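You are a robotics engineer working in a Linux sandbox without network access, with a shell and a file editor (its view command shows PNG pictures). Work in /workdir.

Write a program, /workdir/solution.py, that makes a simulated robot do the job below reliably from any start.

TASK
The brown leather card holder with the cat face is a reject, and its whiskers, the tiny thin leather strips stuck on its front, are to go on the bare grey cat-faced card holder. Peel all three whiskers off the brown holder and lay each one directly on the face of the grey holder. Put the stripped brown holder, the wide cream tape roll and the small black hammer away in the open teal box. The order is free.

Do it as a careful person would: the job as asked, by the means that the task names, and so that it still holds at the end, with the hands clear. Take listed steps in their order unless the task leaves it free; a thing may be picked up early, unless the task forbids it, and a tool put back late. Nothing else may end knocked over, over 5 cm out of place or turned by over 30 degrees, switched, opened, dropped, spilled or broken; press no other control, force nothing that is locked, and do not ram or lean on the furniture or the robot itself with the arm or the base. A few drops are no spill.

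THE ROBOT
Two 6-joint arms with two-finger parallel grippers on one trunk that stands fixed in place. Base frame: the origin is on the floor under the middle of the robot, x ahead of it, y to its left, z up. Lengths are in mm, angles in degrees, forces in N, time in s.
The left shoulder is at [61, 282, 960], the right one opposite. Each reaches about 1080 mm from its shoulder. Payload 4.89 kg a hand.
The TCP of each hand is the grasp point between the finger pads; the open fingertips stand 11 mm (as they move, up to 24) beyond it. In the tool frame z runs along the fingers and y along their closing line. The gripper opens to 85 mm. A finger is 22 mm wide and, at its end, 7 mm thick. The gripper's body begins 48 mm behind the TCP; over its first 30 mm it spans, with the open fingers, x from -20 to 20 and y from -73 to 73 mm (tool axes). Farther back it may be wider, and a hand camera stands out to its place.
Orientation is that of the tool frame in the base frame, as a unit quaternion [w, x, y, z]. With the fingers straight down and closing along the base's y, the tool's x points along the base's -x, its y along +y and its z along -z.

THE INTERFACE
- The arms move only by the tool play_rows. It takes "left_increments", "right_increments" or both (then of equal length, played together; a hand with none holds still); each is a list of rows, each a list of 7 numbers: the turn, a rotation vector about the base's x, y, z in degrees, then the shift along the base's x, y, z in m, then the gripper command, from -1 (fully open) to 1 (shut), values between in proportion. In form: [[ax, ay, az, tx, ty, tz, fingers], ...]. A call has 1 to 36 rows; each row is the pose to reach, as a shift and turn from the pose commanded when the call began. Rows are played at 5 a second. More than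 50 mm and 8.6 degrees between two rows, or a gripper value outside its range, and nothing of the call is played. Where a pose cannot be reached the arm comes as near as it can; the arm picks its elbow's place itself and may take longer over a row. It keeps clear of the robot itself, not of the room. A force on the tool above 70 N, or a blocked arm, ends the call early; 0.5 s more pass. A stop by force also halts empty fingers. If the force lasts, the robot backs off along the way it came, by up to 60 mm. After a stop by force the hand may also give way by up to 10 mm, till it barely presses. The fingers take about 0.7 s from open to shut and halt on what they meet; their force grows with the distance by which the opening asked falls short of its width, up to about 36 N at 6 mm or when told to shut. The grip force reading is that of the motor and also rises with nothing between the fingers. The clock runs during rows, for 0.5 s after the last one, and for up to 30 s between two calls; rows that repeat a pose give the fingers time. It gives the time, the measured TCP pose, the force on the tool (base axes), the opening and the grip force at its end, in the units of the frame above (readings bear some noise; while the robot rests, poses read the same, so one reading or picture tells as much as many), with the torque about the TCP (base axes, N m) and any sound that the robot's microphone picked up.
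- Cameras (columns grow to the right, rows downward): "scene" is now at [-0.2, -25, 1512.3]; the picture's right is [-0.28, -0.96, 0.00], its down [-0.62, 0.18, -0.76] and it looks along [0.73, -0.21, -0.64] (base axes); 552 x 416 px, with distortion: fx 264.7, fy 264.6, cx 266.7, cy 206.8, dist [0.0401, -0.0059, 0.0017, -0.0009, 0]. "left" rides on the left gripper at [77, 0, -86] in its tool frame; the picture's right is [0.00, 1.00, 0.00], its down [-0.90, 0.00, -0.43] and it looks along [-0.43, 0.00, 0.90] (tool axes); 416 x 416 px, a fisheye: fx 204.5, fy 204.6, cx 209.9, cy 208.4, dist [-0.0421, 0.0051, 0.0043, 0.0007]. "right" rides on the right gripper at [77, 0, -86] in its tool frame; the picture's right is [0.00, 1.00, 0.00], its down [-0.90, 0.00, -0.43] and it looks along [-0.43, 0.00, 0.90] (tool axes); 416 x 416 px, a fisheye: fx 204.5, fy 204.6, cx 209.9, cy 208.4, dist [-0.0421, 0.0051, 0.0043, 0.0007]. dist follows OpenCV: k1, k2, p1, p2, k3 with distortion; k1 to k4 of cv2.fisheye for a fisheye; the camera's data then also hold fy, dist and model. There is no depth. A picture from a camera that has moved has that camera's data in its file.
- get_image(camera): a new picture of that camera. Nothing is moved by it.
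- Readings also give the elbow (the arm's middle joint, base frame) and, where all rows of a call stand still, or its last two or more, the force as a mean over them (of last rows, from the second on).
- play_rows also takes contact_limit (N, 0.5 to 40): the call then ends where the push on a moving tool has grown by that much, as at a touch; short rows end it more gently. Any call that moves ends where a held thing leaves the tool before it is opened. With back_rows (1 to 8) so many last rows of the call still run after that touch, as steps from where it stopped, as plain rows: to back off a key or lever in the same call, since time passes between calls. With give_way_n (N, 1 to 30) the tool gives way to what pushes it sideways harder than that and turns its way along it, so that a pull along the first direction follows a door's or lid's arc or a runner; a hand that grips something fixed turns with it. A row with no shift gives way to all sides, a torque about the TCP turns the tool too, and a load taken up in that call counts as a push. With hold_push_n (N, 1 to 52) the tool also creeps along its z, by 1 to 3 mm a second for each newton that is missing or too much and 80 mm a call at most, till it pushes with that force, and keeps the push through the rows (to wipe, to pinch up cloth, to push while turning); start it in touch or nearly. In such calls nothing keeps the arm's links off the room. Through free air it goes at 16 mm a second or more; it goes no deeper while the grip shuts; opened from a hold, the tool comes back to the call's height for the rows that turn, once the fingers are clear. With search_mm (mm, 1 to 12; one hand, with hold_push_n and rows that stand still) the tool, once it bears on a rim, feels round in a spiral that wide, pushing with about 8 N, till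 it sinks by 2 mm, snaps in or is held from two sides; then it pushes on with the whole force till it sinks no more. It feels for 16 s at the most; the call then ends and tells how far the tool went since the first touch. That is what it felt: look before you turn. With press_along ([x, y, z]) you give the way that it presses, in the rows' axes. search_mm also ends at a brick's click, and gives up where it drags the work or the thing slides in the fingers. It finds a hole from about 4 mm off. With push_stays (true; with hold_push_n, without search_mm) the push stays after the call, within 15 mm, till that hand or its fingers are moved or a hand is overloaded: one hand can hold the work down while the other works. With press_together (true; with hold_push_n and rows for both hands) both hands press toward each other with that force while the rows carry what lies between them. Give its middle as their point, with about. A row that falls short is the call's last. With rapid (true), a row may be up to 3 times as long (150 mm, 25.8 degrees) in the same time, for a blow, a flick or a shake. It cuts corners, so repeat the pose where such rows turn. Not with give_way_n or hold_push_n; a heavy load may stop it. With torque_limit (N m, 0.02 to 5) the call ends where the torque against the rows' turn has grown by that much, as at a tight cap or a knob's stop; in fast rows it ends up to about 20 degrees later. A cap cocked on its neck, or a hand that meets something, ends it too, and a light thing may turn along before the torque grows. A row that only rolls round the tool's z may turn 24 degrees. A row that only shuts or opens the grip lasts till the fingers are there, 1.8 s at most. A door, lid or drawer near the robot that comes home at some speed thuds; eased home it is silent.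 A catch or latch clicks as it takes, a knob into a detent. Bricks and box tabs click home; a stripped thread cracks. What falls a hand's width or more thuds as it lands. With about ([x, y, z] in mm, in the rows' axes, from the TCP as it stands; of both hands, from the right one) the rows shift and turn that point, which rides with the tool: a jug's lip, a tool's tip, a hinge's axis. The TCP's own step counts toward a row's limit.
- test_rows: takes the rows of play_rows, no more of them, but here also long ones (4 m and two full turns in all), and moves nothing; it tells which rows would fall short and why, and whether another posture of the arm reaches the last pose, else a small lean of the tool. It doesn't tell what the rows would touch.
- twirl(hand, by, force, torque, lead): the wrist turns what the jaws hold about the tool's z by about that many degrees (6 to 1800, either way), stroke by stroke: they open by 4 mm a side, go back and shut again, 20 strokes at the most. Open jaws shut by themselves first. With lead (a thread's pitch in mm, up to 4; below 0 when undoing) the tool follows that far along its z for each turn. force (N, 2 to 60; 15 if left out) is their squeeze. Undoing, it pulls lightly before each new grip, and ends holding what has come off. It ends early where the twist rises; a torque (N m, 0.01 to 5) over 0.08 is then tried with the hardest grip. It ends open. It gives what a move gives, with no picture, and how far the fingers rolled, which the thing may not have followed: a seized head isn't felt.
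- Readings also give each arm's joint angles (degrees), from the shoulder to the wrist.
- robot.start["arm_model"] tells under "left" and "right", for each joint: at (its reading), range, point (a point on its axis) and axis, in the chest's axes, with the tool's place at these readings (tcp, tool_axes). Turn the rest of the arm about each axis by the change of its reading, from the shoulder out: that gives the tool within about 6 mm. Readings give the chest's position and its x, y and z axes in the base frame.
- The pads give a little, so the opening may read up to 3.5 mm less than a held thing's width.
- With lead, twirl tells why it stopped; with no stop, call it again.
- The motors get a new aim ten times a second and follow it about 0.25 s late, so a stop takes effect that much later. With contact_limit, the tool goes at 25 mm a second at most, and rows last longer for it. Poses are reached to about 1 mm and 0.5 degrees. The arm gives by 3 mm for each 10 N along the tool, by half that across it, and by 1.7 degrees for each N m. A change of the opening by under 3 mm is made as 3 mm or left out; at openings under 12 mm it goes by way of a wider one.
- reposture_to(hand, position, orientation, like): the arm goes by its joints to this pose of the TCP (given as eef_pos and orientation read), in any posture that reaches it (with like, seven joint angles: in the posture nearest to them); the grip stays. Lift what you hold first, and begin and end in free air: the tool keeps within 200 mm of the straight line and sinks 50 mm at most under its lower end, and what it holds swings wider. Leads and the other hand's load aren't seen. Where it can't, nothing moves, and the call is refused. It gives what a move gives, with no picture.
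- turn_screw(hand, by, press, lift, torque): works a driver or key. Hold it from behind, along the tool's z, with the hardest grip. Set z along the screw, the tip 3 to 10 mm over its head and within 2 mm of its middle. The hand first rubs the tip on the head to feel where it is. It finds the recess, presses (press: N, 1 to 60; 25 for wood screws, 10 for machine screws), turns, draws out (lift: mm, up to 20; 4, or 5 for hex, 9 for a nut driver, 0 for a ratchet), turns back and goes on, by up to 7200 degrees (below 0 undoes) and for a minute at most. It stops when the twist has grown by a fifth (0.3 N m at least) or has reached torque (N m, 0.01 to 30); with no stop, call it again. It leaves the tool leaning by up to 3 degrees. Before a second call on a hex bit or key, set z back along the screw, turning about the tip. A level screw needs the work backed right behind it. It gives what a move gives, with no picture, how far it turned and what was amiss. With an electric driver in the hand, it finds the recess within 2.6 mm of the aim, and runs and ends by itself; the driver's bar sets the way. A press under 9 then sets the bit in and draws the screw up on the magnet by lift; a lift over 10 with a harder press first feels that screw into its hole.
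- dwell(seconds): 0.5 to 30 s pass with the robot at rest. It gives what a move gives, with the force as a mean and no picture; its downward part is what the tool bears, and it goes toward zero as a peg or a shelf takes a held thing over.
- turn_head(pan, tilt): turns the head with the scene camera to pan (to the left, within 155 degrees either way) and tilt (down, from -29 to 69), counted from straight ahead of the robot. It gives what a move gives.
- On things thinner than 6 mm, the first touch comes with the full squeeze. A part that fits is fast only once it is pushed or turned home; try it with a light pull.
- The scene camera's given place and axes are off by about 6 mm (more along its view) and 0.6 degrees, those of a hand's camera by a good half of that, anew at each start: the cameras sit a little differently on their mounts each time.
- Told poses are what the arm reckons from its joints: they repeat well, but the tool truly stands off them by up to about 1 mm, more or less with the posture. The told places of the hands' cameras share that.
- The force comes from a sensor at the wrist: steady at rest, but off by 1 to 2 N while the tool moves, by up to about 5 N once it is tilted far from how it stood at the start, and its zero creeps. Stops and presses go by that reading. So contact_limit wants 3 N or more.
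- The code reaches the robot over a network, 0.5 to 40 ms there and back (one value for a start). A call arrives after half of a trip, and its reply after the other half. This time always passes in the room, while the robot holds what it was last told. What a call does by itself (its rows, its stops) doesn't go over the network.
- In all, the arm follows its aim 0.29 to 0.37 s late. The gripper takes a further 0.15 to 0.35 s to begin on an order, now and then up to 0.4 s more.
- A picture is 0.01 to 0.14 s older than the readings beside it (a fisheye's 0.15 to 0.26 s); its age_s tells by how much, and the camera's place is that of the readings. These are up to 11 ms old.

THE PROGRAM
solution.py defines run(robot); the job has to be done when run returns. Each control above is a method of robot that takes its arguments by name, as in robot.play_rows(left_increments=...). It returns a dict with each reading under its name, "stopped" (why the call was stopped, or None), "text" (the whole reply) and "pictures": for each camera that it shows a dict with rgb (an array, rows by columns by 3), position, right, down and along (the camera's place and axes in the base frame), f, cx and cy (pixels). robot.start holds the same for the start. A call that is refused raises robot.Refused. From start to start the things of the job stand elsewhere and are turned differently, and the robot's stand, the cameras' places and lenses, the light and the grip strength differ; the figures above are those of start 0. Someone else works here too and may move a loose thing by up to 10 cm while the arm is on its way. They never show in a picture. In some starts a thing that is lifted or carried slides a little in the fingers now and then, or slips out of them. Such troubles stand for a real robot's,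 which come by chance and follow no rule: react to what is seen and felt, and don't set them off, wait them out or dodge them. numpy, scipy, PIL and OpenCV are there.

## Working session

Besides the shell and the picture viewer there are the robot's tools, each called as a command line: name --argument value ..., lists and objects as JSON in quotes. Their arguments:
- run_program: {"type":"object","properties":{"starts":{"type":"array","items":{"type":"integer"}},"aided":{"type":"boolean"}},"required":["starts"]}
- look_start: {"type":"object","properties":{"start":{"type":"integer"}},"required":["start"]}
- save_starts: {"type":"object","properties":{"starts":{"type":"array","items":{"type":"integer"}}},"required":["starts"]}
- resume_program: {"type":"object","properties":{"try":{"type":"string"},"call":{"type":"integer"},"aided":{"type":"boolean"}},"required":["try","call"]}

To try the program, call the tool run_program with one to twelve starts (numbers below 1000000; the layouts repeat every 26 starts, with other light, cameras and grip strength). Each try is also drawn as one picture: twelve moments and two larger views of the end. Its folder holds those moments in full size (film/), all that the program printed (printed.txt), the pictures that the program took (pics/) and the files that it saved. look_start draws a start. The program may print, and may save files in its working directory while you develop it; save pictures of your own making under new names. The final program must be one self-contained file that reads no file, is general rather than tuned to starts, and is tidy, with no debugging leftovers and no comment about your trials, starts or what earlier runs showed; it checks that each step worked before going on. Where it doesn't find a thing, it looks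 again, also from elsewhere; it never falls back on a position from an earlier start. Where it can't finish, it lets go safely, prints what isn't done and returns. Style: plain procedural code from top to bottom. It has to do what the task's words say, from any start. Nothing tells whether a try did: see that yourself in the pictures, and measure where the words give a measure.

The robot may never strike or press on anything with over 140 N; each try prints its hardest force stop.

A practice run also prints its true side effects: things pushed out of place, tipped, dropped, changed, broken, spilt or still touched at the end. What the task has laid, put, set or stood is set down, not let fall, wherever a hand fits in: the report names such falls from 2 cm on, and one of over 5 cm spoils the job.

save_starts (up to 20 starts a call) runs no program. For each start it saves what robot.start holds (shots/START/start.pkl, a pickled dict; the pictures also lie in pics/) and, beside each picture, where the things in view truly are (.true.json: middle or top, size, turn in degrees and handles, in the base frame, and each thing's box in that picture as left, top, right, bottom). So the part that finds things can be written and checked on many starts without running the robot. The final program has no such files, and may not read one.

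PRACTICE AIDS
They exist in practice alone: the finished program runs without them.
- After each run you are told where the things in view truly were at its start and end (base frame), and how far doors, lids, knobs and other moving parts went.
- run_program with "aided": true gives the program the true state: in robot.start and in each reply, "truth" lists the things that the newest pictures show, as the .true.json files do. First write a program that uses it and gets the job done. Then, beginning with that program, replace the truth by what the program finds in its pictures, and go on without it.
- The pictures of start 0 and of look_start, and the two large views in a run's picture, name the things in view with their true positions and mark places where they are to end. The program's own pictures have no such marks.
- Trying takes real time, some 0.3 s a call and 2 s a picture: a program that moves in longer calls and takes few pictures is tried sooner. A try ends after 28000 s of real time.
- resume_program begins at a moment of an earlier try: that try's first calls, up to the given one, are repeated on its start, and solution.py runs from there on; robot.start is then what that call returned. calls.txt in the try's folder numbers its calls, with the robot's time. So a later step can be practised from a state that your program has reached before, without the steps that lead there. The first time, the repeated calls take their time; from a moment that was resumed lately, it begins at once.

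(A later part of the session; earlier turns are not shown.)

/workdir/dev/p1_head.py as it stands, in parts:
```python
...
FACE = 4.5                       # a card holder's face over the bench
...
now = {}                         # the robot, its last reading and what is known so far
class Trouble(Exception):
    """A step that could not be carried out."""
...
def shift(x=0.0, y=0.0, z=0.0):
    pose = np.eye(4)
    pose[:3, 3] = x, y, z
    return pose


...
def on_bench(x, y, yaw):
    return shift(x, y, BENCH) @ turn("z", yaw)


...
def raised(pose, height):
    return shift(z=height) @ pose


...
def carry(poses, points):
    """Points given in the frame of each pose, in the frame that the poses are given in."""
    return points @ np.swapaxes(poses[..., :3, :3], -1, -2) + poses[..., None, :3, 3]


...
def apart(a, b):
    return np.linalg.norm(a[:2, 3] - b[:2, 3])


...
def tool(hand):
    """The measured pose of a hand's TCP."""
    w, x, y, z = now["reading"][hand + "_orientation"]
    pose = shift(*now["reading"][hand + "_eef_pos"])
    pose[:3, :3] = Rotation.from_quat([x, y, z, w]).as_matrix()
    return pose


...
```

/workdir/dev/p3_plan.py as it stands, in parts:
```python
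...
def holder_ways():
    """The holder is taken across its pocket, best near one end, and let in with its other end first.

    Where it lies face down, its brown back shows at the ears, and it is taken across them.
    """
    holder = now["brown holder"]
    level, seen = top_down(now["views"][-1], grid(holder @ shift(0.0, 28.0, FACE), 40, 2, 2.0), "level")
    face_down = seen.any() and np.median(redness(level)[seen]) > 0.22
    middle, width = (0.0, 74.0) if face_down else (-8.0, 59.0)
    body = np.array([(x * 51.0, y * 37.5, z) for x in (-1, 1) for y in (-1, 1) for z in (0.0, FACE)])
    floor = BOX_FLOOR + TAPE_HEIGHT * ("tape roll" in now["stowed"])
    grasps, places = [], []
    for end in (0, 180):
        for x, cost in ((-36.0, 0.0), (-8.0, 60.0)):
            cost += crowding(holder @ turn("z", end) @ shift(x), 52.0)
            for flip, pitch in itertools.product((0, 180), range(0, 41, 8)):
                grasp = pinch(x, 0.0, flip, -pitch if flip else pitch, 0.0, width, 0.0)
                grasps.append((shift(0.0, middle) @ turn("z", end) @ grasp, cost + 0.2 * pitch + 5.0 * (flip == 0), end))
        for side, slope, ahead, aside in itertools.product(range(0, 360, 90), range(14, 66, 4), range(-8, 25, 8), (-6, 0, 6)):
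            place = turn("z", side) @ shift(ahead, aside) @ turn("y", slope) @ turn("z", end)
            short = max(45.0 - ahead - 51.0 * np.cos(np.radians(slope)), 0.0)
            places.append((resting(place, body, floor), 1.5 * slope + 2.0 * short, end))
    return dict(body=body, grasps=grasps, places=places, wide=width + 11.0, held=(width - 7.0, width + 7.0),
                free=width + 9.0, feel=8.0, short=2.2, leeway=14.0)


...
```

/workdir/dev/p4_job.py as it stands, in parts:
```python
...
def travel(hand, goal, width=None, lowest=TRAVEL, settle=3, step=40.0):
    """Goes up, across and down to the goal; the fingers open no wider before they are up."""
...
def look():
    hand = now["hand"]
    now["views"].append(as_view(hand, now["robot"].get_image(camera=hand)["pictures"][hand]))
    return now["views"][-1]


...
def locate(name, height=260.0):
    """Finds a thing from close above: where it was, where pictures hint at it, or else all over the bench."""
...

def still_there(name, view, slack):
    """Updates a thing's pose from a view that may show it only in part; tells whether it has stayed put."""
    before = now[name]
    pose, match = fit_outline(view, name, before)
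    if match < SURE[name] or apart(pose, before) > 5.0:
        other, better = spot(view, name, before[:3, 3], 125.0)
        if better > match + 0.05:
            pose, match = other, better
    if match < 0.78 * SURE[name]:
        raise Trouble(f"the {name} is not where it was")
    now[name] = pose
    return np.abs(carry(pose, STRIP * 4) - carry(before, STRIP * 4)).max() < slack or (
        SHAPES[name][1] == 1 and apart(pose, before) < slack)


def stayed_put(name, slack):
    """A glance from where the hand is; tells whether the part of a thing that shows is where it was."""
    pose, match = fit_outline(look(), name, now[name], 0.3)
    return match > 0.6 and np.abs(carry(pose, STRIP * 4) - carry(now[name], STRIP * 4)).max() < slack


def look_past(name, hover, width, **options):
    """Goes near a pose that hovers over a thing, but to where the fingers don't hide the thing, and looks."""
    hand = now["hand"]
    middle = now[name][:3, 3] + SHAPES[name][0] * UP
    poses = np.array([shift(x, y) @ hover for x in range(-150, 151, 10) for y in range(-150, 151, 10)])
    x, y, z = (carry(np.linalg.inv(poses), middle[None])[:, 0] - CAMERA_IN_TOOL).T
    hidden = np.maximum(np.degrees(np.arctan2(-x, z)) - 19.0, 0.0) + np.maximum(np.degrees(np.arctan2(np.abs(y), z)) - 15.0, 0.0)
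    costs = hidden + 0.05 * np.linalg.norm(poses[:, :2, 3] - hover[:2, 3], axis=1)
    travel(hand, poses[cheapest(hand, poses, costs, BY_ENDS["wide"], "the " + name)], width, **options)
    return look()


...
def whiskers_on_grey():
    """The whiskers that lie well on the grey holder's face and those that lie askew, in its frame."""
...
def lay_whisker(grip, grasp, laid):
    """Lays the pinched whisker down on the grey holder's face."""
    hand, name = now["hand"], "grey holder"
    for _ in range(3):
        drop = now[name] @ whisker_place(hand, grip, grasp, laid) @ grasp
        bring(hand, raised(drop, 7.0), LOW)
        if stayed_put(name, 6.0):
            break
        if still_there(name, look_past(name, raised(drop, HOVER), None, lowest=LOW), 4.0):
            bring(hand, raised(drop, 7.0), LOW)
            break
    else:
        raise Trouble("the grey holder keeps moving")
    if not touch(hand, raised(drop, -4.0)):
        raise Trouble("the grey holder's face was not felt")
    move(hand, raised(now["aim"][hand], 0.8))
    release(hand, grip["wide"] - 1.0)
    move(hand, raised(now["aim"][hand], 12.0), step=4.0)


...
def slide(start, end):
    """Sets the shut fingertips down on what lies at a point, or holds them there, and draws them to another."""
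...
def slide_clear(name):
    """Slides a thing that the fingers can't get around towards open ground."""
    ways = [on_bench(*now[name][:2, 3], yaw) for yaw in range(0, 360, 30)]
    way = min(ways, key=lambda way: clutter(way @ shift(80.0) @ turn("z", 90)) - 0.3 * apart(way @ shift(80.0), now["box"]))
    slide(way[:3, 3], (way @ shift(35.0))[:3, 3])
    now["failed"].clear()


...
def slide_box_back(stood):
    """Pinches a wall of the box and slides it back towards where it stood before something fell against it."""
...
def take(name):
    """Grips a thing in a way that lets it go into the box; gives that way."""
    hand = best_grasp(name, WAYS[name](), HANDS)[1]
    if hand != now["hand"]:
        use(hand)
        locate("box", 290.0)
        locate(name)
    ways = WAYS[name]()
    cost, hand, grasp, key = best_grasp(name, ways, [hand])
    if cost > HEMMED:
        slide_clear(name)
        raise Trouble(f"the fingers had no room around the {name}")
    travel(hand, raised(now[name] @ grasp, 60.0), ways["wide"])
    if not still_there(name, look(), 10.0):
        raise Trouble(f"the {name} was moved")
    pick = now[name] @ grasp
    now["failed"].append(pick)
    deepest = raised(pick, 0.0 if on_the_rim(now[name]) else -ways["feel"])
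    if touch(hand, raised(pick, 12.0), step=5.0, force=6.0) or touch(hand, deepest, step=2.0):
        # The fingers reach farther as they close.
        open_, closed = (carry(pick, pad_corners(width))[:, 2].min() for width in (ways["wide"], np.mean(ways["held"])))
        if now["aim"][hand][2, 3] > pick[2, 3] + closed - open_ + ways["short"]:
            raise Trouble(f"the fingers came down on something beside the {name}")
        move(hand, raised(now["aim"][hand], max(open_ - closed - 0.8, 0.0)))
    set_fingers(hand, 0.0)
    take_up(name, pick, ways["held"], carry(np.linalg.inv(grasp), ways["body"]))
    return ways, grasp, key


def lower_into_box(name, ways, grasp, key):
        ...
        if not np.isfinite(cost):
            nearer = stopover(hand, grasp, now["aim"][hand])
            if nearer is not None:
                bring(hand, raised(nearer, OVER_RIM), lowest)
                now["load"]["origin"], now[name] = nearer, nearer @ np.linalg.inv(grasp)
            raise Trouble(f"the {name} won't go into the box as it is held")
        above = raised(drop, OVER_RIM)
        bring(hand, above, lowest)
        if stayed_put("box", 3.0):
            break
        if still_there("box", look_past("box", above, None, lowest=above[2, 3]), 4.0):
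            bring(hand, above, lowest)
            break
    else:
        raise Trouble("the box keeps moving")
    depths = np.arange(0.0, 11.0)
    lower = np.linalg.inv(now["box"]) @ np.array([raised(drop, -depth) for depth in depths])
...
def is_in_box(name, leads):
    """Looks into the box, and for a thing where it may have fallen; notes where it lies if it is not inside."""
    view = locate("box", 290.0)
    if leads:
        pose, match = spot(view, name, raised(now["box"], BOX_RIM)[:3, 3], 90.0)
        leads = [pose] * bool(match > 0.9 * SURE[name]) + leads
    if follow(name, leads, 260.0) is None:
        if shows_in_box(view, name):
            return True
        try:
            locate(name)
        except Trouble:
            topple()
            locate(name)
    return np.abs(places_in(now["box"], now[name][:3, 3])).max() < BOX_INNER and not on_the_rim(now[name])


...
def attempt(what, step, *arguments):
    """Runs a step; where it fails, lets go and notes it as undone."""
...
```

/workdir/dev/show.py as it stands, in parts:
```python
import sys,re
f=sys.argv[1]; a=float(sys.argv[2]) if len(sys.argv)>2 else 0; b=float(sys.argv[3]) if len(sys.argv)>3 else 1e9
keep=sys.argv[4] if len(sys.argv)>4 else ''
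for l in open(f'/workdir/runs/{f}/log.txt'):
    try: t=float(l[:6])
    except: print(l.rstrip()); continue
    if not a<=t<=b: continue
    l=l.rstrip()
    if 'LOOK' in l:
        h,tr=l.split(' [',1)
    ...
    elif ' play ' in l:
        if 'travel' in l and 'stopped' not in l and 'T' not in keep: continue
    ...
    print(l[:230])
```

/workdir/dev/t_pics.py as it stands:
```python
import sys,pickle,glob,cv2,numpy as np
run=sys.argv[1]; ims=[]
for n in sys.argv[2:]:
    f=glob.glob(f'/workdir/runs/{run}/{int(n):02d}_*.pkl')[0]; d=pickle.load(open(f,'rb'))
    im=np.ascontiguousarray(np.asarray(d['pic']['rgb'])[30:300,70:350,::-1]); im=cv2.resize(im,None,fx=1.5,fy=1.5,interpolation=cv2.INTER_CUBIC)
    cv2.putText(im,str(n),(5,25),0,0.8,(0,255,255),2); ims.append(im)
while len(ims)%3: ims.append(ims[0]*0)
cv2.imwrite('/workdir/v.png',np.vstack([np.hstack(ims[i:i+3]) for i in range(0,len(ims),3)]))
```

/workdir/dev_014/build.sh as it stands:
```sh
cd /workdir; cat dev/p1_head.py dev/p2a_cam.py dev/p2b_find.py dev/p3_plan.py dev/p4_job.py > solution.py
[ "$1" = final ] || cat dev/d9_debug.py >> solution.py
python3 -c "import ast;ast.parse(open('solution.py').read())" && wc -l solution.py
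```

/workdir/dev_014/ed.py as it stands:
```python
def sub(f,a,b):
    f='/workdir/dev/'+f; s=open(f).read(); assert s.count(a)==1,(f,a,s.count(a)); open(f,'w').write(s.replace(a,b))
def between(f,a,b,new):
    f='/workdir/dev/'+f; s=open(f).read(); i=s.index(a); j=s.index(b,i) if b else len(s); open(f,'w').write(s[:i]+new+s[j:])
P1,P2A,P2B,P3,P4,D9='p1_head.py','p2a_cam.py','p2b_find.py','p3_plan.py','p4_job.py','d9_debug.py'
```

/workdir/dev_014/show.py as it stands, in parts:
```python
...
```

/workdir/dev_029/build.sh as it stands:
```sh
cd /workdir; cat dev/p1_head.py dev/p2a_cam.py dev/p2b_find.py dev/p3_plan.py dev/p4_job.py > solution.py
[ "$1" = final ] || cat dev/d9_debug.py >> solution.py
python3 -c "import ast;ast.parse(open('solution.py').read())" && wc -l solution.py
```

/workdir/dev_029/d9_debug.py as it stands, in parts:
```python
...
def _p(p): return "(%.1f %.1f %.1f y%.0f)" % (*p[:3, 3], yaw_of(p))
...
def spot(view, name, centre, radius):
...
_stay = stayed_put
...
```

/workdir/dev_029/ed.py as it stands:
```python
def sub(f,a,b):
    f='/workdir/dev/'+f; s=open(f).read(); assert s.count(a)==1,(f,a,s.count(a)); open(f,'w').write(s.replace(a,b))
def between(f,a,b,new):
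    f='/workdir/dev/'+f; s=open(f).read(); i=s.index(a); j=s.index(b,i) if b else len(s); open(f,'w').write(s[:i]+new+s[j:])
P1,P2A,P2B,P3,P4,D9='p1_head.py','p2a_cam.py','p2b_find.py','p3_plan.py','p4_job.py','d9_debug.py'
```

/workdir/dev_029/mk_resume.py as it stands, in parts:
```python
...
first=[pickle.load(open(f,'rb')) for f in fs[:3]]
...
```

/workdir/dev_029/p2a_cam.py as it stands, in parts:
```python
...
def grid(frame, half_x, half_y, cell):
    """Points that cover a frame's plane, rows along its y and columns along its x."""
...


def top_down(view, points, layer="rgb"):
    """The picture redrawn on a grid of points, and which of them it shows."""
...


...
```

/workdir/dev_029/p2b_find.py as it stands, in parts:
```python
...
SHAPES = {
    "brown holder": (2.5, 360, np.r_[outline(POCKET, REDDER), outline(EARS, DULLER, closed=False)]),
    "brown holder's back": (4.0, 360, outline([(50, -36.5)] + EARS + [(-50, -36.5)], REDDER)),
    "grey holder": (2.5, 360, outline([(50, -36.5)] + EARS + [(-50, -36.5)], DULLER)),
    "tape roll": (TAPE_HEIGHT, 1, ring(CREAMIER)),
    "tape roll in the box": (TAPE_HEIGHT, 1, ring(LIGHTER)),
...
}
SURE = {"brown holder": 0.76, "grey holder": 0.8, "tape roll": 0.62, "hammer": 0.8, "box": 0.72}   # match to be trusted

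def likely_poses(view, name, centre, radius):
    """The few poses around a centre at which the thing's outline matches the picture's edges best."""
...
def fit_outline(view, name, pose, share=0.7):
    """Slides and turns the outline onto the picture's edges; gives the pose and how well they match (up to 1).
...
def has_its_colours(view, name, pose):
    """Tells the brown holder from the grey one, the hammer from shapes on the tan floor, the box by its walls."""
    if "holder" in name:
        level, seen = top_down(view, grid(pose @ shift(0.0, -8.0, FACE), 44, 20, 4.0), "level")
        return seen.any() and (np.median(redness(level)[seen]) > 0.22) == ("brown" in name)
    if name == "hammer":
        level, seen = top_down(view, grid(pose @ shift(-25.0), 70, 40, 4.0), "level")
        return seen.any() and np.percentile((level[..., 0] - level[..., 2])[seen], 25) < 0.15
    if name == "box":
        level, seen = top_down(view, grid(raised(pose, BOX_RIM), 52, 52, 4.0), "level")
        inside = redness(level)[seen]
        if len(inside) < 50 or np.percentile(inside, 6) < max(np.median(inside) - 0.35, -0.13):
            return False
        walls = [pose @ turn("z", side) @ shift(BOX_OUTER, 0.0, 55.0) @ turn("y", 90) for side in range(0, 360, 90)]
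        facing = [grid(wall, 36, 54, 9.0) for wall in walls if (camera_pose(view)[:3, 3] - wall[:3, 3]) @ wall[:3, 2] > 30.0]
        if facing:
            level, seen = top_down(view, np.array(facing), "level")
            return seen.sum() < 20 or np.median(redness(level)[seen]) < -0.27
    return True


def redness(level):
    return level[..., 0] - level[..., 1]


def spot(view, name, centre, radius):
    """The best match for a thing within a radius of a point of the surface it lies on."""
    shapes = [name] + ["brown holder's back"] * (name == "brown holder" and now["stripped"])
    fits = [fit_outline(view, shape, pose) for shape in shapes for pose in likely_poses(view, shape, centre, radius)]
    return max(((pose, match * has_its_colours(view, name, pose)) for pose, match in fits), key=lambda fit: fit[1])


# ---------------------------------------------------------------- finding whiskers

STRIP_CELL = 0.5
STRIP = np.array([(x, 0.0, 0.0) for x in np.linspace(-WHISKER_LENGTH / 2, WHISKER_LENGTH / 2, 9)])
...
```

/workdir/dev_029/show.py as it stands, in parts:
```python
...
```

```bash
cd /workdir && python3 - <<'E'
exec(open('dev/ed.py').read())
sub(P2B,'''SURE = {"brown holder": 0.76, "grey holder": 0.8, "tape roll": 0.62, "hammer": 0.8, "box": 0.72}   # match to be trusted''',
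'''# The least match that is trusted.
SURE = {"brown holder": 0.67, "grey holder": 0.8, "tape roll": 0.62, "hammer": 0.8, "box": 0.72}''')
sub(P2B,'''    if "holder" in name:
        level''','''    if name == "brown holder's back" and not shows_its_back(view, pose):
        return False
    if "holder" in name:
        level''')
sub(P2B,'''def redness(level):''','''def shows_its_back(view, holder):
    """The brown holder's ears are grey on its front and brown on its back."""
    level, seen = top_down(view, grid(holder @ shift(0.0, 28.0, FACE), 40, 2, 2.0), "level")
    return seen.any() and np.median(redness(level)[seen]) > 0.22


def redness(level):''')
between(P2B,'''    fits = [fit_outline(view, shape, pose) for shape in shapes''','''

# ---------------------------------------------------------------- finding whiskers''','''    fits = [(shape, *fit_outline(view, shape, pose)) for shape in shapes for pose in likely_poses(view, shape, centre, radius)]
    return max(((pose, match * has_its_colours(view, shape, pose)) for shape, pose, match in fits), key=lambda fit: fit[1])
''')
between(P3,'''    """The holder is taken across its pocket''','''    body = np.array([(x * 51.0''','''    """The holder is taken across its pocket, or face down across its back, and let in with its free end first."""
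    holder = now["brown holder"]
    middle, width = (0.0, 74.0) if shows_its_back(now["views"][-1], holder) else (-8.0, 59.0)
''')
sub(P4,'''    slide(way[:3, 3], (way @ shift(35.0))[:3, 3])''','''    ahead = 0.0 if name == "hammer" else 20.0
    slide(*carry(way, np.array([(ahead, 0.0, 0.0), (ahead + 35.0, 0.0, 0.0)])))''')
E
sh dev/build.sh && python3 dev/mk_resume.py 029_start41 52 "['tape roll']" <<'E'
locate("box", 290.0)
attempt("holder", put_away, "brown holder")
print(whiskers_on_grey()[0].__len__(), now["undone"])
E
```

```text
1562 solution.py
```

resume_program --try "029_start41" --call 170 --aided true

```text
start 41: the program ran to its end; ended at 436 s after 39 calls; force stops 0; side effects: none; picture: runs/031_start41/film.png
truly, at the start (base frame, mm): cat card holder middle [720.0, -84.0, 753.0], turned -59.0 degrees; brown cat holder middle [609.0, 43.0, 753.0], turned -45.0 degrees; double-sided tape roll middle [773.0, 72.0, 762.0], turned -45.0 degrees; small hammer middle [891.0, -304.0, 758.0], turned -86.0 degrees; leather offcut middle [498.0, 167.0, 752.0], turned -45.0 degrees; leather offcut middle [483.0, 166.0, 752.0], turned -45.0 degrees; leather offcut middle [487.0, 150.0, 752.0], turned -45.0 degrees; leather offcut middle [457.0, 209.0, 751.0], turned -45.0 degrees; leather offcut middle [445.0, 174.0, 751.0], turned -45.0 degrees; leather offcut middle [463.0, 152.0, 750.0], turned -45.0 degrees; tape liner scrap middle [425.0, 190.0, 752.0], turned -45.0 degrees; leather offcut middle [424.0, 200.0, 751.0], turned -45.0 degrees; thread wisp middle [424.0, 181.0, 750.0], turned -45.0 degrees; folded leather liner sheet middle [684.0, 307.0, 759.0], its own corners [[446.0, 333.0, 758.0], [448.0, 330.0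, 757.0], [664.0, 545.0, 757.0], [661.0, 548.0, 759.0]], 52% lying open; folded faux leather middle [697.0, 302.0, 758.0], its own corners [[565.0, 222.0, 761.0], [447.0, 328.0, 754.0], [664.0, 545.0, 755.0], [661.0, 548.0, 761.0]], 59% lying open; faux leather sheet middle [695.0, 307.0, 753.0], its own corners [[462.0, 338.0, 753.0], [722.0, 65.0, 753.0], [928.0, 281.0, 753.0], [667.0, 542.0, 753.0]], 100% lying open
truly, at the end (base frame, mm): crooked brown whisker middle [698.0, -68.0, 756.0], turned 5.0 degrees; cat card holder middle [728.0, -81.0, 753.0], turned -53.0 degrees; brown whisker middle [716.0, -57.0, 756.0], turned -52.0 degrees; brown whisker middle [737.0, -106.0, 756.0], turned 172.0 degrees; brown cat holder middle [873.0, -47.0, 776.0], turned 122.0 degrees; small hammer middle [891.0, -304.0, 758.0], turned -86.0 degrees; leather nose middle [722.0, -85.0, 755.0], turned -53.0 degrees; gift box middle [873.0, -46.0, 798.0], turned -45.0 degrees; table drawer middle [775.0, -106.0, 651.0], slid to 0.0 (shut 0.0, open 280.0); leather offcut middle [487.0, 150.0, 752.0], turned -45.0 degrees; leather offcut middle [498.0, 167.0, 752.0], turned -45.0 degrees; leather offcut middle [483.0, 166.0, 752.0], turned -45.0 degrees; leather offcut middle [463.0, 152.0, 750.0], turned -45.0 degrees; leather patch middle [997.0, 12.0, 756.0], turned -30.0 degrees; leather offcut middle [445.0, 174.0, 751.0], turned -45.0 degrees; leather thread caddy middle [999.0, -124.0, 781.0], turned -45.0 degrees
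truly, parts that move: table drawer slides from 0 (shut) to 280 (open) mm: 0 at the start, 0 to 0 on the way, 0 at the end
Trying again: stopped in row 7 (right hand): the held thing left the tool; the commanded pose is now the measured one
3 {}
end 436 s
```

```bash
cd /workdir && python3 dev/show.py 031_start41 0 670 'brown c|cat card' | cut -c1-170 | grep -v "recover\|release\|6.0}" | head -70
```

```text
 353.5 LOOK 01_locate-follow car(720 -84 753 y-59) brc(722 -24 758 y140 t6)
 353.5   spot box (873.4 -47.7 750.0 y45) 0.86
 355.8 LOOK 02_put_away-locate-follow car(720 -84 753 y-59) brc(722 -24 758 y140 t6)
 355.8   spot brown holder (721.1 -24.9 750.0 y141) 0.68
 362.3 LOOK 03_put_away-take car(720 -84 753 y-59) brc(722 -24 758 y140 t6)
 362.3   still brown holder (721.1 -24.9 750.0 y141) (721.6 -24.7 750.0 y140) 0.69 True
 367.6 r take/touch 11 CL [695.7 7.8 771.0] goal [695.7 7.3 764.2] tilt 32 F [0.2 0.2 1.6] T [-0.08 0.13 -0.03] w 69.9 STOP 10 the force on the tool change
 368.5 r put_away/take 1  [695.5 7.7 772.3] goal [695.7 7.8 772.6] tilt 32 F [0.4 0.2 0.3] T [0.02 0.1 -0.01] w 69.9
 371.0 r take/set_fingers 6  [695.9 8.1 773.9] goal [695.7 7.8 772.6] tilt 32 F [-0.4 0.5 2.6] T [-0.02 0.11 -0.04] w 58.8
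 373.0 r lower_into_box/bring 11  [737.7 -1.6 910.4] goal [856.0 -27.6 956.0] tilt 6 F [-0.5 0.2 -0.2] T [-0.04 -0.06 0.03] w 9.7 STOP 7 the held thing left the tool;
 373.0 TROUBLE stopped in row 7 (right hand): the held thing left the tool; the commanded pose is now the measured one
 380.2 LOOK 04_put_away-is_in_box-locate-follow car(726 -81 753 y-54) brc(721 -19 758 y142 t6)
 380.2   spot box (874.7 -47.7 750.0 y44) 0.83
 380.2   spot brown holder (786.1 -6.7 847.0 y56) 0.00
 382.9 LOOK 05_put_away-is_in_box-follow car(726 -81 753 y-54) brc(721 -19 758 y142 t6)
 382.9   spot brown holder (720.8 -19.2 750.0 y142) 0.67
 382.9   spot brown holder (721.0 -19.5 750.0 y143) 0.66
 394.2 LOOK 06_put_away-is_in_box-follow car(726 -81 753 y-54) brc(721 -19 758 y142 t6)
 394.2   spot brown holder (720.8 -19.6 750.0 y143) 0.71
 406.5 LOOK 07_put_away-take car(726 -81 753 y-54) brc(721 -19 758 y142 t6)
 406.5   still brown holder (720.8 -19.6 750.0 y143) (721.4 -20.1 750.0 y143) 0.69 True
 411.8 r take/touch 11 CL [694.1 10.8 771.0] goal [694.0 10.6 764.2] tilt 32 F [0.2 0.5 1.7] T [-0.01 0.09 0.01] w 70.3 STOP 10 the force on the tool change
 412.7 r put_away/take 1  [693.9 10.9 772.5] goal [694.1 10.8 772.6] tilt 32 F [-0.3 0.2 0.8] T [0.04 0.03 0.03] w 70.3
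 415.0 r take/set_fingers 6  [693.7 11.1 773.7] goal [694.1 10.8 772.6] tilt 32 F [0.7 0.2 2.6] T [-0.06 0.11 -0.03] w 58.8
 417.9 r lower_into_box/bring 11  [857.4 -27.9 956.3] goal [857.5 -27.4 956.0] tilt 6 F [-0.2 0.1 -0.2] T [0.0 -0.03 0.02] w 58.8
 417.9 LOOK 08_way-lower_into_box-stayed_put-stayed_put car(728 -81 753 y-53) brc(873 -53 925 y136 t20)
 417.9   glance box 0.97 0.46 d2.2 True
 422.1 r put_away/lower_into_box 17 CL [857.2 -27.8 888.4] goal [857.5 -27.4 888.4] tilt 6 F [-0.2 0.0 0.3] T [0.01 -0.02 0.04] w 58.8
 425.9 r put_away/lower_into_box 16 CL [857.2 -27.4 825.1] goal [857.5 -27.4 825.0] tilt 6 F [-0.4 0.3 0.2] T [-0.04 -0.05 0.01] w 47.7 STOP 16 the held thing left the to
 431.1 r put_away/lower_into_box 9  [858.0 -27.0 955.9] goal [857.5 -27.4 956.0] tilt 6 F [-0.3 -0.3 -0.2] T [0.05 -0.03 0.0] w 68.9
 432.7 LOOK 09_put_away-is_in_box-locate-follow car(728 -81 753 y-53) brc(873 -47 776 y122)
 432.7   spot box (873.5 -47.2 750.0 y45) 0.93
 435.6 LOOK 10_whiskers_on_grey-locate-follow car(728 -81 753 y-53) brc(873 -47 776 y122)
 435.6   spot grey holder (727.6 -81.7 750.0 y-53) 0.95
 435.6   strips ['(-25.7 5.5 4.5 y-178)', '(25.9 -8.2 4.5 y45)', '(-28.1 -16.2 4.5 y57)']
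```

```bash
cd /workdir && sed -i 's/SURE = {"brown holder": 0.67/SURE = {"brown holder": 0.64/' dev/p2b_find.py && sh dev/build.sh && python3 dev/mk_resume.py 029_start39 43 "['tape roll', 'brown holder']" <<'E'
stood = now["box"]
print(is_in_box("hammer", [now["hammer"], on_bench(*tool(now["hand"])[:2, 3], 0.0)]))
attempt("hammer", put_away, "hammer")
slide_box_back(stood)
print(now["undone"], _p(stood), _p(now["box"]))
E
```

```text
1562 solution.py
```

resume_program --try "029_start39" --call 144 --aided true

```text
start 39: the program ran to its end; ended at 509 s after 104 calls; force stops 0; side effects: none; picture: runs/032_start39/film.png
truly, at the start (base frame, mm): cat card holder middle [685.0, 22.0, 753.0], turned -59.0 degrees; brown cat holder middle [574.0, 150.0, 753.0], turned -45.0 degrees; double-sided tape roll middle [738.0, 178.0, 762.0], turned -45.0 degrees; small hammer middle [876.0, -165.0, 758.0], turned 19.0 degrees; folded leather liner sheet middle [649.0, 413.0, 759.0], its own corners [[411.0, 439.0, 758.0], [413.0, 436.0, 757.0], [628.0, 651.0, 757.0], [626.0, 654.0, 759.0]], 52% lying open; folded faux leather middle [662.0, 408.0, 758.0], its own corners [[529.0, 328.0, 761.0], [411.0, 434.0, 754.0], [628.0, 651.0, 755.0], [626.0, 654.0, 761.0]], 59% lying open; faux leather sheet middle [659.0, 413.0, 753.0], its own corners [[427.0, 444.0, 753.0], [687.0, 171.0, 753.0], [893.0, 387.0, 753.0], [631.0, 648.0, 753.0]], 100% lying open; faux leather sheet middle [660.0, 411.0, 751.0], its own corners [[427.0, 444.0, 751.0], [686.0, 167.0, 751.0], [895.0, 385.0, 751.0], [631.0, 648.0, 751.0]], 100% lying open; leather offcut middle [466.0, 284.0, 751.0], turned -45.0 degrees; leather offcut middle [463.0, 274.0,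 752.0], turned -45.0 degrees; leather offcut middle [451.0, 256.0, 752.0], turned -45.0 degrees; leather offcut middle [447.0, 272.0, 752.0], turned -45.0 degrees; leather offcut middle [422.0, 315.0, 751.0], turned -45.0 degrees; leather offcut middle [428.0, 258.0, 750.0], turned -45.0 degrees; leather offcut middle [410.0, 280.0, 751.0], turned -45.0 degrees; tape liner scrap middle [403.0, 284.0, 752.0], turned -44.0 degrees
truly, at the end (base frame, mm): crooked brown whisker middle [687.0, -8.0, 756.0], turned -29.0 degrees; cat card holder middle [685.0, 22.0, 753.0], turned -59.0 degrees; brown whisker middle [672.0, 46.0, 756.0], turned -57.0 degrees; brown whisker middle [654.0, 35.0, 756.0], turned 121.0 degrees; brown cat holder middle [835.0, 74.0, 757.0], turned -41.0 degrees; gift box top [829.0, 74.0, 754.0], turned -45.0 degrees; double-sided tape roll middle [822.0, 63.0, 768.0], turned -68.0 degrees; small hammer middle [848.0, -9.0, 758.0], turned 41.0 degrees; gift box middle [829.0, 74.0, 798.0], turned -45.0 degrees; leather nose middle [679.0, 18.0, 755.0], turned -59.0 degrees; leather patch middle [961.0, 118.0, 756.0], turned -30.0 degrees; thread spool middle [957.0, -8.0, 774.0], turned -77.0 degrees; leather thread caddy middle [964.0, -18.0, 781.0], turned -45.0 degrees; six-prong pricking iron middle [960.0, -46.0, 768.0], turned 41.0 degrees; table drawer middle [739.0, 0.0, 651.0], slid to 0.0 (shut 0.0, open 280.0); pattern sheet middle [1066.0, 12.0, 750.0], its own corners [[1024.0, -36.0, 752.0], [1097.0, -44.0, 750.0], [1109.0, 60.0, 750.0], [1036.0, 68.0, 750.0]], 100% lying open
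truly, parts that move: table drawer slides from 0 (shut) to 280 (open) mm: 0 at the start, 0 to 0 on the way, 0 at the end; rivet press ram slides from 0 (shut) to 26 (open) mm: -0 at the start, -0 to -0 on the way, -0 at the end
False
Trying again: the hammer is not where it was
Trying again: the hammer is not where it was
Trying again: the hammer is not where it was
Trying again: the hammer is not where it was
Trying again: the hammer is not where it was
Trying again: the hammer is not where it was
Trying again: the hammer is not where it was
Trying again: the hammer is not where it was
Trying again: the hammer is not where it was
Trying again: the hammer is not where it was
Trying again: the hammer is not where it was
Trying again: the hammer is not where it was
{'hammer': Trouble('the hammer is not in the box')} (840.5 58.7 750.0 y45) (828.6 74.0 750.0 y44)
end 509 s
```

```bash
cd /workdir && python3 dev/show.py 032_start39 0 670 'gift|hamm' | cut -c1-170 | grep -v "recover\|release\|6.0}" | head -60
```

```text
 304.0 LOOK 01_is_in_box-locate-follow gio(806 107 798 y-58)
 304.0   spot box (806.0 106.4 750.0 y32) 0.93
 304.0   spot box (806.1 106.3 750.0 y32) 0.93
 306.7 LOOK 02_is_in_box-locate-follow gio(806 107 798 y-58)
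 306.7   spot box (806.2 106.1 750.0 y32) 0.95
 306.7   spot hammer (774.5 188.1 847.0 y46) 0.69
 309.7 LOOK 03_is_in_box-follow 
 309.7   spot hammer (995.8 -37.4 750.0 y-137) 0.47
 309.7   spot hammer (837.0 1.1 750.0 y51) 0.89
 313.0 LOOK 04_is_in_box-follow gio(806 107 798 y-58)
 313.0   spot hammer (836.7 2.1 750.0 y52) 0.98
 314.7 LOOK 05_put_away-locate-follow gio(806 107 798 y-58)
 314.7   spot hammer (836.7 2.1 750.0 y52) 0.98
 323.1 LOOK 06_put_away-take gio(806 107 798 y-58)
 323.1   spot hammer (803.6 7.2 750.0 y46) 0.41
 323.1 TROUBLE the hammer is not where it was
 327.3 LOOK 07_put_away-is_in_box-locate-follow gio(806 107 798 y-58)
 327.3   spot box (806.2 106.1 750.0 y32) 0.94
 327.3   spot hammer (765.2 192.1 847.0 y45) 0.60
 329.6 LOOK 08_put_away-is_in_box-follow gio(806 107 798 y-58)
 329.6   spot hammer (836.9 1.9 750.0 y53) 0.97
 337.6 LOOK 09_put_away-take gio(806 107 798 y-58)
 337.6   spot hammer (809.0 12.7 750.0 y46) 0.42
 337.6 TROUBLE the hammer is not where it was
 341.6 LOOK 10_put_away-is_in_box-locate-follow gio(806 107 798 y-58)
 341.6   spot box (805.7 106.3 750.0 y33) 0.94
 341.6   spot hammer (768.8 189.4 847.0 y46) 0.70
 344.0 LOOK 11_put_away-is_in_box-follow gio(806 107 798 y-58)
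 344.0   spot hammer (836.5 2.2 750.0 y53) 0.98
 351.8 LOOK 12_put_away-take gio(806 107 798 y-58)
 351.8   spot hammer (816.9 21.4 750.0 y-134) 0.41
 351.8 TROUBLE the hammer is not where it was
 355.7 LOOK 13_put_away-is_in_box-locate-follow gio(806 107 798 y-58)
 355.7   spot box (806.0 106.4 750.0 y33) 0.94
 355.7   spot hammer (768.5 189.6 847.0 y45) 0.70
 358.1 LOOK 14_put_away-is_in_box-follow gio(806 107 798 y-58)
 358.1   spot hammer (836.4 2.0 750.0 y53) 0.98
 365.9 LOOK 15_put_away-take gio(806 107 798 y-58)
 365.9   spot hammer (804.0 8.0 750.0 y46) 0.41
 365.9 TROUBLE the hammer is not where it was
 369.8 LOOK 16_put_away-is_in_box-locate-follow gio(806 107 798 y-58)
 369.8   spot box (806.2 106.5 750.0 y32) 0.94
 369.8   spot hammer (769.1 189.8 847.0 y45) 0.71
 372.2 LOOK 17_put_away-is_in_box-follow gio(806 107 798 y-58)
 372.2   spot hammer (836.5 2.5 750.0 y53) 0.98
 380.1 LOOK 18_put_away-take gio(806 107 798 y-58)
 380.1   spot hammer (815.7 19.9 750.0 y-134) 0.42
 380.1 TROUBLE the hammer is not where it was
 384.1 LOOK 19_put_away-is_in_box-locate-follow gio(806 107 798 y-58)
 384.1   spot box (806.3 106.3 750.0 y32) 0.94
 384.1   spot hammer (768.9 189.6 847.0 y45) 0.70
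 386.5 LOOK 20_put_away-is_in_box-follow gio(806 107 798 y-58)
 386.5   spot hammer (836.7 2.1 750.0 y53) 0.97
 394.6 LOOK 21_put_away-take gio(806 107 798 y-58)
 394.6   spot hammer (806.4 10.4 750.0 y46) 0.41
 394.6 TROUBLE the hammer is not where it was
 398.6 LOOK 22_put_away-is_in_box-locate-follow gio(806 107 798 y-58)
 398.6   spot box (806.0 106.3 750.0 y33) 0.94
 398.6   spot hammer (768.9 189.5 847.0 y46) 0.70
 401.0 LOOK 23_put_away-is_in_box-follow gio(806 107 798 y-58)
```

```bash
cd /workdir && python3 dev/t_pics.py 032_start39 2 4 6; grep "slide_box" runs/032_start39/log.txt | cut -c1-220 | grep -v "LOOK\|travel"
```

```text
 495.3 play right slide_box_back/touch 13 {'contact_limit': 3.0} [752.3, 72.1, 859.3] goal [752.4, 72.4, 859.3] tilt 0 F [1.0, 0.2, 0.4] T [-0.03, 0.14, 0.01] w 20.4  
 497.8 play right slide_box_back/set_fingers 6  [752.4, 72.1, 859.4] goal [752.4, 72.4, 859.3] tilt 0 F [1.4, 0.4, 0.6] T [-0.03, 0.18, 0.01] w 2.9  
 501.3 play right slide_box_back/touch 14 {'contact_limit': 12.0} [784.2, 28.7, 859.4] goal [784.5, 28.9, 859.3] tilt 0 F [-0.3, 2.2, 0.4] T [-0.2, 0.07, 0.01] w 2.9  
 503.8 play right slide_box_back/set_fingers 6  [784.2, 28.7, 859.4] goal [784.5, 28.9, 859.3] tilt 0 F [0.3, 1.6, 0.1] T [-0.25, 0.05, -0.02] w 19.9  
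 505.3 play right slide_box_back 4  [784.0, 28.5, 909.1] goal [784.5, 28.9, 909.3] tilt 0 F [1.3, 0.6, -0.4] T [-0.1, 0.17, -0.02] w 19.9  
```

View /workdir/v.png

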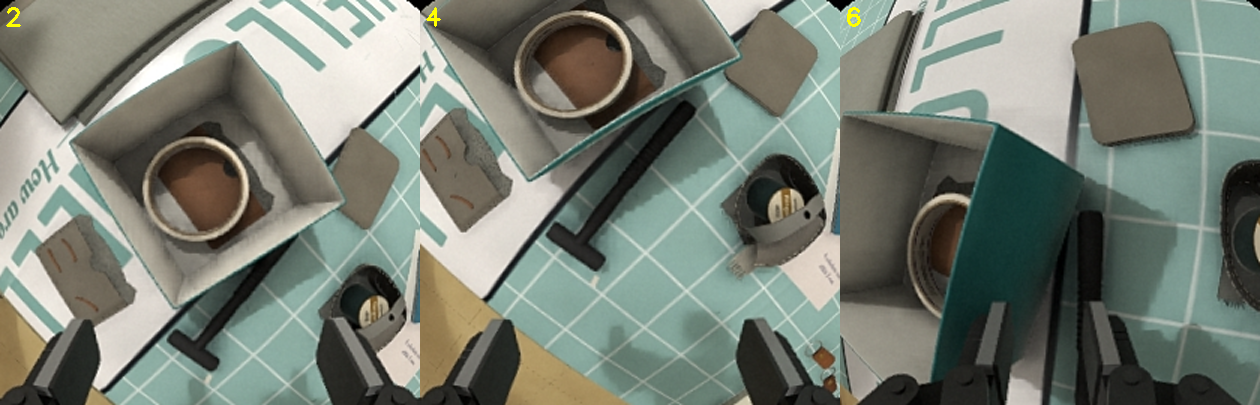

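```bash
cd /workdir && python3 - <<'E'
exec(open('dev/ed.py').read())
between(P4,'def still_there','def look_past','''def moved_by(name, pose):
    """How far the ends of a thing stand off their known places at this pose."""
    if SHAPES[name][1] == 1:
        return apart(pose, now[name])
    return np.abs(carry(pose, STRIP * 4) - carry(now[name], STRIP * 4)).max()


def stayed_put(name, view, slack):
    """Tells whether the part of a thing that a view shows is where it was."""
    pose, match = fit_outline(view, name, now[name], 0.3)
    return match > 0.6 and moved_by(name, pose) < slack


def still_there(name, view, slack):
    """Updates a thing's pose from a view that shows enough of it; tells whether it has stayed put."""
    pose, match = fit_outline(view, name, now[name])
    if match < SURE[name] or apart(pose, now[name]) > 5.0:
        other, better = spot(view, name, now[name][:3, 3], 125.0)
        if better > match + 0.05:
            pose, match = other, better
    if match < 0.78 * SURE[name]:
        if stayed_put(name, view, 4.0):
            return True
        raise Trouble(f"the {name} is not where it was")
    moved, now[name] = moved_by(name, pose), pose
    return moved < slack


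''')
sub(P4,'if stayed_put(name, 6.0):','if stayed_put(name, look(), 6.0):')
sub(P4,'if stayed_put("box", 3.0):','if stayed_put("box", look(), 3.0):')
sub(P4,'''    travel(hand, raised(now[name] @ grasp, 60.0), ways["wide"])
''','''    now["failed"].append(now[name] @ grasp)
    travel(hand, raised(now[name] @ grasp, 60.0), ways["wide"])
''')
sub(P4,'''    pick = now[name] @ grasp
    now["failed"].append(pick)
    deepest''','''    now["failed"][-1] = pick = now[name] @ grasp
    deepest''')
sub(P4,'''    if leads:
        pose, match = spot(view''','''    if leads and name != "hammer":
        pose, match = spot(view''')
sub(D9,'''def stayed_put(name, slack):
    s = _stay(name, slack);''','''def stayed_put(name, view, slack):
    s = _stay(name, view, slack);''')
E
sh dev/build.sh && python3 dev/mk_resume.py 029_start39 43 "['tape roll', 'brown holder']" <<'E'
stood = now["box"]
print(is_in_box("hammer", [now["hammer"], on_bench(*tool(now["hand"])[:2, 3], 0.0)]))
attempt("hammer", put_away, "hammer")
slide_box_back(stood)
print(now["undone"], _p(stood), _p(now["box"]))
E
```

```text
1569 solution.py
```

resume_program --try "029_start39" --call 144 --aided true

```text
start 39: the program ran to its end; ended at 743 s after 217 calls; force stops 0; side effects: none; picture: runs/033_start39/film.png
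truly, at the start (base frame, mm): cat card holder middle [685.0, 22.0, 753.0], turned -59.0 degrees; brown cat holder middle [574.0, 150.0, 753.0], turned -45.0 degrees; double-sided tape roll middle [738.0, 178.0, 762.0], turned -45.0 degrees; small hammer middle [876.0, -165.0, 758.0], turned 19.0 degrees; folded leather liner sheet middle [649.0, 413.0, 759.0], its own corners [[411.0, 439.0, 758.0], [413.0, 436.0, 757.0], [628.0, 651.0, 757.0], [626.0, 654.0, 759.0]], 52% lying open; folded faux leather middle [662.0, 408.0, 758.0], its own corners [[529.0, 328.0, 761.0], [411.0, 434.0, 754.0], [628.0, 651.0, 755.0], [626.0, 654.0, 761.0]], 59% lying open; faux leather sheet middle [659.0, 413.0, 753.0], its own corners [[427.0, 444.0, 753.0], [687.0, 171.0, 753.0], [893.0, 387.0, 753.0], [631.0, 648.0, 753.0]], 100% lying open; faux leather sheet middle [660.0, 411.0, 751.0], its own corners [[427.0, 444.0, 751.0], [686.0, 167.0, 751.0], [895.0, 385.0, 751.0], [631.0, 648.0, 751.0]], 100% lying open; leather offcut middle [466.0, 284.0, 751.0], turned -45.0 degrees; leather offcut middle [463.0, 274.0, 752.0], turned -45.0 degrees; leather offcut middle [451.0, 256.0, 752.0], turned -45.0 degrees; leather offcut middle [447.0, 272.0, 752.0], turned -45.0 degrees; leather offcut middle [422.0, 315.0, 751.0], turned -45.0 degrees; leather offcut middle [428.0, 258.0, 750.0], turned -45.0 degrees; leather offcut middle [410.0, 280.0, 751.0], turned -45.0 degrees; tape liner scrap middle [403.0, 284.0, 752.0], turned -44.0 degrees
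truly, at the end (base frame, mm): crooked brown whisker middle [687.0, -8.0, 756.0], turned -29.0 degrees; cat card holder middle [685.0, 22.0, 753.0], turned -59.0 degrees; brown whisker middle [672.0, 46.0, 756.0], turned -57.0 degrees; brown whisker middle [654.0, 35.0, 756.0], turned 121.0 degrees; brown cat holder middle [835.0, 76.0, 757.0], turned -42.0 degrees; gift box top [828.0, 77.0, 754.0], turned -45.0 degrees; double-sided tape roll middle [821.0, 66.0, 768.0], turned -68.0 degrees; small hammer middle [852.0, -2.0, 758.0], turned 41.0 degrees; gift box middle [828.0, 77.0, 798.0], turned -45.0 degrees; leather patch middle [961.0, 118.0, 756.0], turned -30.0 degrees; thread spool middle [957.0, -8.0, 774.0], turned -77.0 degrees; leather nose middle [679.0, 18.0, 755.0], turned -59.0 degrees; leather thread caddy middle [964.0, -18.0, 781.0], turned -45.0 degrees; six-prong pricking iron middle [960.0, -46.0, 768.0], turned 41.0 degrees; tape liner scrap middle [807.0, -91.0, 750.0], turned -25.0 degrees; table drawer middle [739.0, 0.0, 651.0], slid to 0.0 (shut 0.0, open 280.0)
truly, parts that move: table drawer slides from 0 (shut) to 280 (open) mm: 0 at the start, 0 to 0 on the way, 0 at the end
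False
Trying again: stopped in row 5 (right hand): the held thing left the tool; the commanded pose is now the measured one
Trying again: stopped in row 4 (right hand): the held thing left the tool; the commanded pose is now the measured one
Trying again: the hammer is not where it was
Trying again: the fingers had no room around the hammer
Trying again: the hammer is not where it was
Trying again: the hand can't get to a fallen thing
Trying again: the hand can't get to a fallen thing
Trying again: the hand can't get to a fallen thing
Trying again: the hand can't get to a fallen thing
Trying again: the hand can't get to a fallen thing
Trying again: the hand can't get to a fallen thing
Trying again: the hand can't get to a fallen thing
{'hammer': Trouble('the hammer is not in the box')} (840.5 58.7 750.0 y45) (827.3 77.0 750.0 y45)
end 743 s
```

```bash
cd /workdir && python3 dev/show.py 033_start39 315 670 'gift|hamm' | cut -c1-170 | grep -v "recover\|release\|spot box\|slide_box" | head -44
```

```text
 322.1 LOOK 06_put_away-take gio(806 107 798 y-58)
 322.1   spot hammer (815.9 20.2 750.0 y-134) 0.42
 322.1   glance hammer 0.87 0.26 d3.5 True
 322.1   still hammer (836.5 1.9 750.0 y53) (836.5 1.9 750.0 y53) 0.37 True
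 325.1 r take/touch 10 {'contact_limit': 6.0} [858.9 13.8 793.2] goal [858.8 14.1 793.4] tilt 31 F [1.4 1.8 -0.6] T [-0.17 0.19 0.12] w 28.1
 327.1 r take/touch 7 CL [859.0 13.9 781.4] goal [858.8 14.1 781.4] tilt 31 F [0.6 2.0 -0.7] T [-0.18 0.13 0.07] w 28.1
 329.4 r take/set_fingers 6  [859.0 13.9 781.6] goal [858.8 14.1 781.4] tilt 31 F [1.3 3.0 -0.2] T [-0.21 0.22 0.1] w 14.4
 330.9 r lower_into_box/bring 14  [859.4 13.9 888.1] goal [811.1 120.4 970.4] tilt 60 F [1.5 1.7 -1.4] T [-0.11 0.24 0.13] w 0.0 STOP 5 the held thing left the tool;
 330.9 TROUBLE stopped in row 5 (right hand): the held thing left the tool; the commanded pose is now the measured one
 338.5 LOOK 07_put_away-is_in_box-locate-follow gio(806 107 798 y-58)
 340.6 LOOK 08_put_away-is_in_box-follow gio(806 107 798 y-58)
 340.6   spot hammer (835.4 14.7 750.0 y48) 0.95
 352.0 LOOK 09_put_away-take gio(806 107 798 y-58)
 352.0   still hammer (835.4 14.7 750.0 y48) (835.0 14.7 750.0 y47) 0.87 True
 354.8 r take/touch 10 {'contact_limit': 6.0} [829.5 -6.7 793.4] goal [829.2 -6.6 792.7] tilt 26 F [0.8 2.0 -1.1] T [-0.19 0.15 0.11] w 28.3
 356.8 r take/touch 7 CL [828.8 -6.6 780.7] goal [829.2 -6.6 780.7] tilt 26 F [0.7 1.3 -0.2] T [-0.13 0.11 0.08] w 28.3
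 359.5 r take/set_fingers 6  [829.2 -6.9 782.3] goal [829.2 -6.6 780.7] tilt 26 F [0.4 1.5 2.1] T [-0.2 0.1 0.09] w 11.2
 360.9 r lower_into_box/bring 14  [829.0 -7.1 837.7] goal [569.1 124.5 903.7] tilt 26 F [0.4 1.5 -0.6] T [-0.17 0.09 0.05] w 0.0 STOP 4 the held thing left the tool;
 360.9 TROUBLE stopped in row 4 (right hand): the held thing left the tool; the commanded pose is now the measured one
 368.6 LOOK 10_put_away-is_in_box-locate-follow gio(805 108 798 y-57)
 370.9 LOOK 11_put_away-is_in_box-follow gio(805 108 798 y-57)
 370.9   spot hammer (833.3 17.4 750.0 y47) 0.79
 370.9   spot hammer (833.5 17.5 750.0 y47) 0.79
 375.8 LOOK 12_put_away-is_in_box-follow gio(805 108 798 y-57)
 375.8   spot hammer (833.6 17.1 750.0 y47) 0.68
 375.8   spot hammer (833.5 17.2 750.0 y47) 0.68
 378.6 LOOK 13_put_away-is_in_box-locate-follow gio(805 108 798 y-57)
 378.6   spot hammer (833.2 17.1 750.0 y47) 0.67
 378.6   spot hammer (1004.3 209.0 750.0 y-135) 0.63
 383.6 LOOK 14_put_away-is_in_box-locate-follow gio(805 108 798 y-57)
 383.6   spot hammer (1086.1 293.2 750.0 y-135) 0.65
 383.6   spot hammer (1189.4 395.2 750.0 y-136) 0.72
 386.4 LOOK 15_put_away-is_in_box-locate-follow gio(805 108 798 y-57)
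 386.4   spot hammer (1189.4 397.8 750.0 y-135) 0.71
 386.4   spot hammer (926.9 537.5 750.0 y-135) 0.75
 390.1 LOOK 16_put_away-is_in_box-locate-follow gio(805 108 798 y-57)
 390.1   spot hammer (981.8 599.5 750.0 y-135) 0.67
 390.1   spot hammer (701.2 697.1 750.0 y-135) 0.79
 393.8 LOOK 17_put_away-is_in_box-locate-follow gio(805 108 798 y-57)
 393.8   spot hammer (580.0 618.4 750.0 y-136) 0.55
 393.8   spot hammer (874.5 500.9 750.0 y45) 0.64
 399.1 LOOK 18_put_away-is_in_box-locate gio(805 108 798 y-57)
 399.1   spot hammer (553.2 160.2 750.0 y46) 0.79
 403.6 LOOK 19_put_away-is_in_box-locate-follow 
```

```bash
cd /workdir && python3 dev/show.py 033_start39 403 570 'hamm' | cut -c1-150 | grep -v "recover\|release\|spot box\|slide_box" | awk '/spot/{s=s" "$3$4$NF; next}{print s; s=""; print}' | grep -v '^$' | head -50;  python3 dev/t_pics.py 033_start39 8 11 12 13 19 20
```

```text
 403.6 LOOK 19_put_away-is_in_box-locate-follow 
 hammer(520.30.55 hammer(543.60.64
 406.7 LOOK 20_put_away-is_in_box-locate-follow 
 hammer(584.10.59 hammer(584.60.59
 409.4 LOOK 21_put_away-is_in_box-locate-follow 
 hammer(585.80.60 hammer(730.00.62
 412.9 LOOK 22_put_away-is_in_box-locate-follow 
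 hammer(617.10.60 hammer(567.80.71
 418.6 LOOK 23_put_away-is_in_box-locate-follow 
 hammer(529.40.62 hammer(732.70.70
 422.3 LOOK 24_put_away-is_in_box-locate 
 hammer(832.80.93
 425.3 LOOK 25_put_away-is_in_box-locate-follow 
 hammer(833.60.67 hammer(833.80.67
 435.9 LOOK 26_put_away-is_in_box-locate-follow 
 hammer(832.80.94
 447.7 LOOK 27_put_away-take 
 hammer(833.20.57
 447.7   glance hammer 0.53 0.43 d7.8 False
 447.7 TROUBLE the hammer is not where it was
 451.7 LOOK 28_put_away-is_in_box-locate-follow 
 454.0 LOOK 29_put_away-is_in_box-follow 
 hammer(832.80.79 hammer(832.90.79
 458.9 LOOK 30_put_away-is_in_box-follow 
 hammer(833.40.67 hammer(826.40.63
 461.3 LOOK 31_put_away-is_in_box-locate-follow 
 hammer(833.30.67 hammer(826.50.63
 471.7 LOOK 32_put_away-is_in_box-locate-follow 
 hammer(832.50.95
 488.2 r slide/touch 11 CL [835.6 12.6 790.9] goal [835.5 12.5 776.5] tilt 30 F [0.8 1.5 -0.2] T [-0.13 0.12 0.08] w 0.0 STOP 8 the force on the tool 
 490.5 r slide/touch 8 {'contact_limit': 8.0} [853.1 -17.7 790.7] goal [853.1 -17.7 790.9] tilt 30 F [0.9 2.3 -1.7] T [-0.18 0.22 0.14] w 0.0
 492.0 r slide_clear/slide 4  [853.3 -18.2 820.9] goal [853.1 -17.7 820.9] tilt 30 F [0.6 2.6 -1.4] T [-0.24 0.16 0.11] w 0.0
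 492.0 TROUBLE the fingers had no room around the hammer
 496.7 LOOK 33_put_away-is_in_box-locate-follow 
 499.1 LOOK 34_put_away-is_in_box-follow 
 hammer(826.40.62 hammer(833.20.66
 509.4 LOOK 35_put_away-is_in_box-follow 
 hammer(832.70.94
 521.4 LOOK 36_put_away-take 
 hammer(833.10.55
 521.4   glance hammer 0.52 0.42 d7.5 False
 521.4 TROUBLE the hammer is not where it was
 525.4 LOOK 37_put_away-is_in_box-locate-follow 
 527.6 LOOK 38_put_away-is_in_box-follow 
 hammer(832.90.80 hammer(833.00.80
 532.5 LOOK 39_put_away-is_in_box-follow 
 hammer(833.40.67 hammer(833.30.67
 535.1 LOOK 40_put_away-is_in_box-locate-follow 
 hammer(826.60.62 hammer(1005.40.62
 540.5 LOOK 41_put_away-is_in_box-locate-follow 
```

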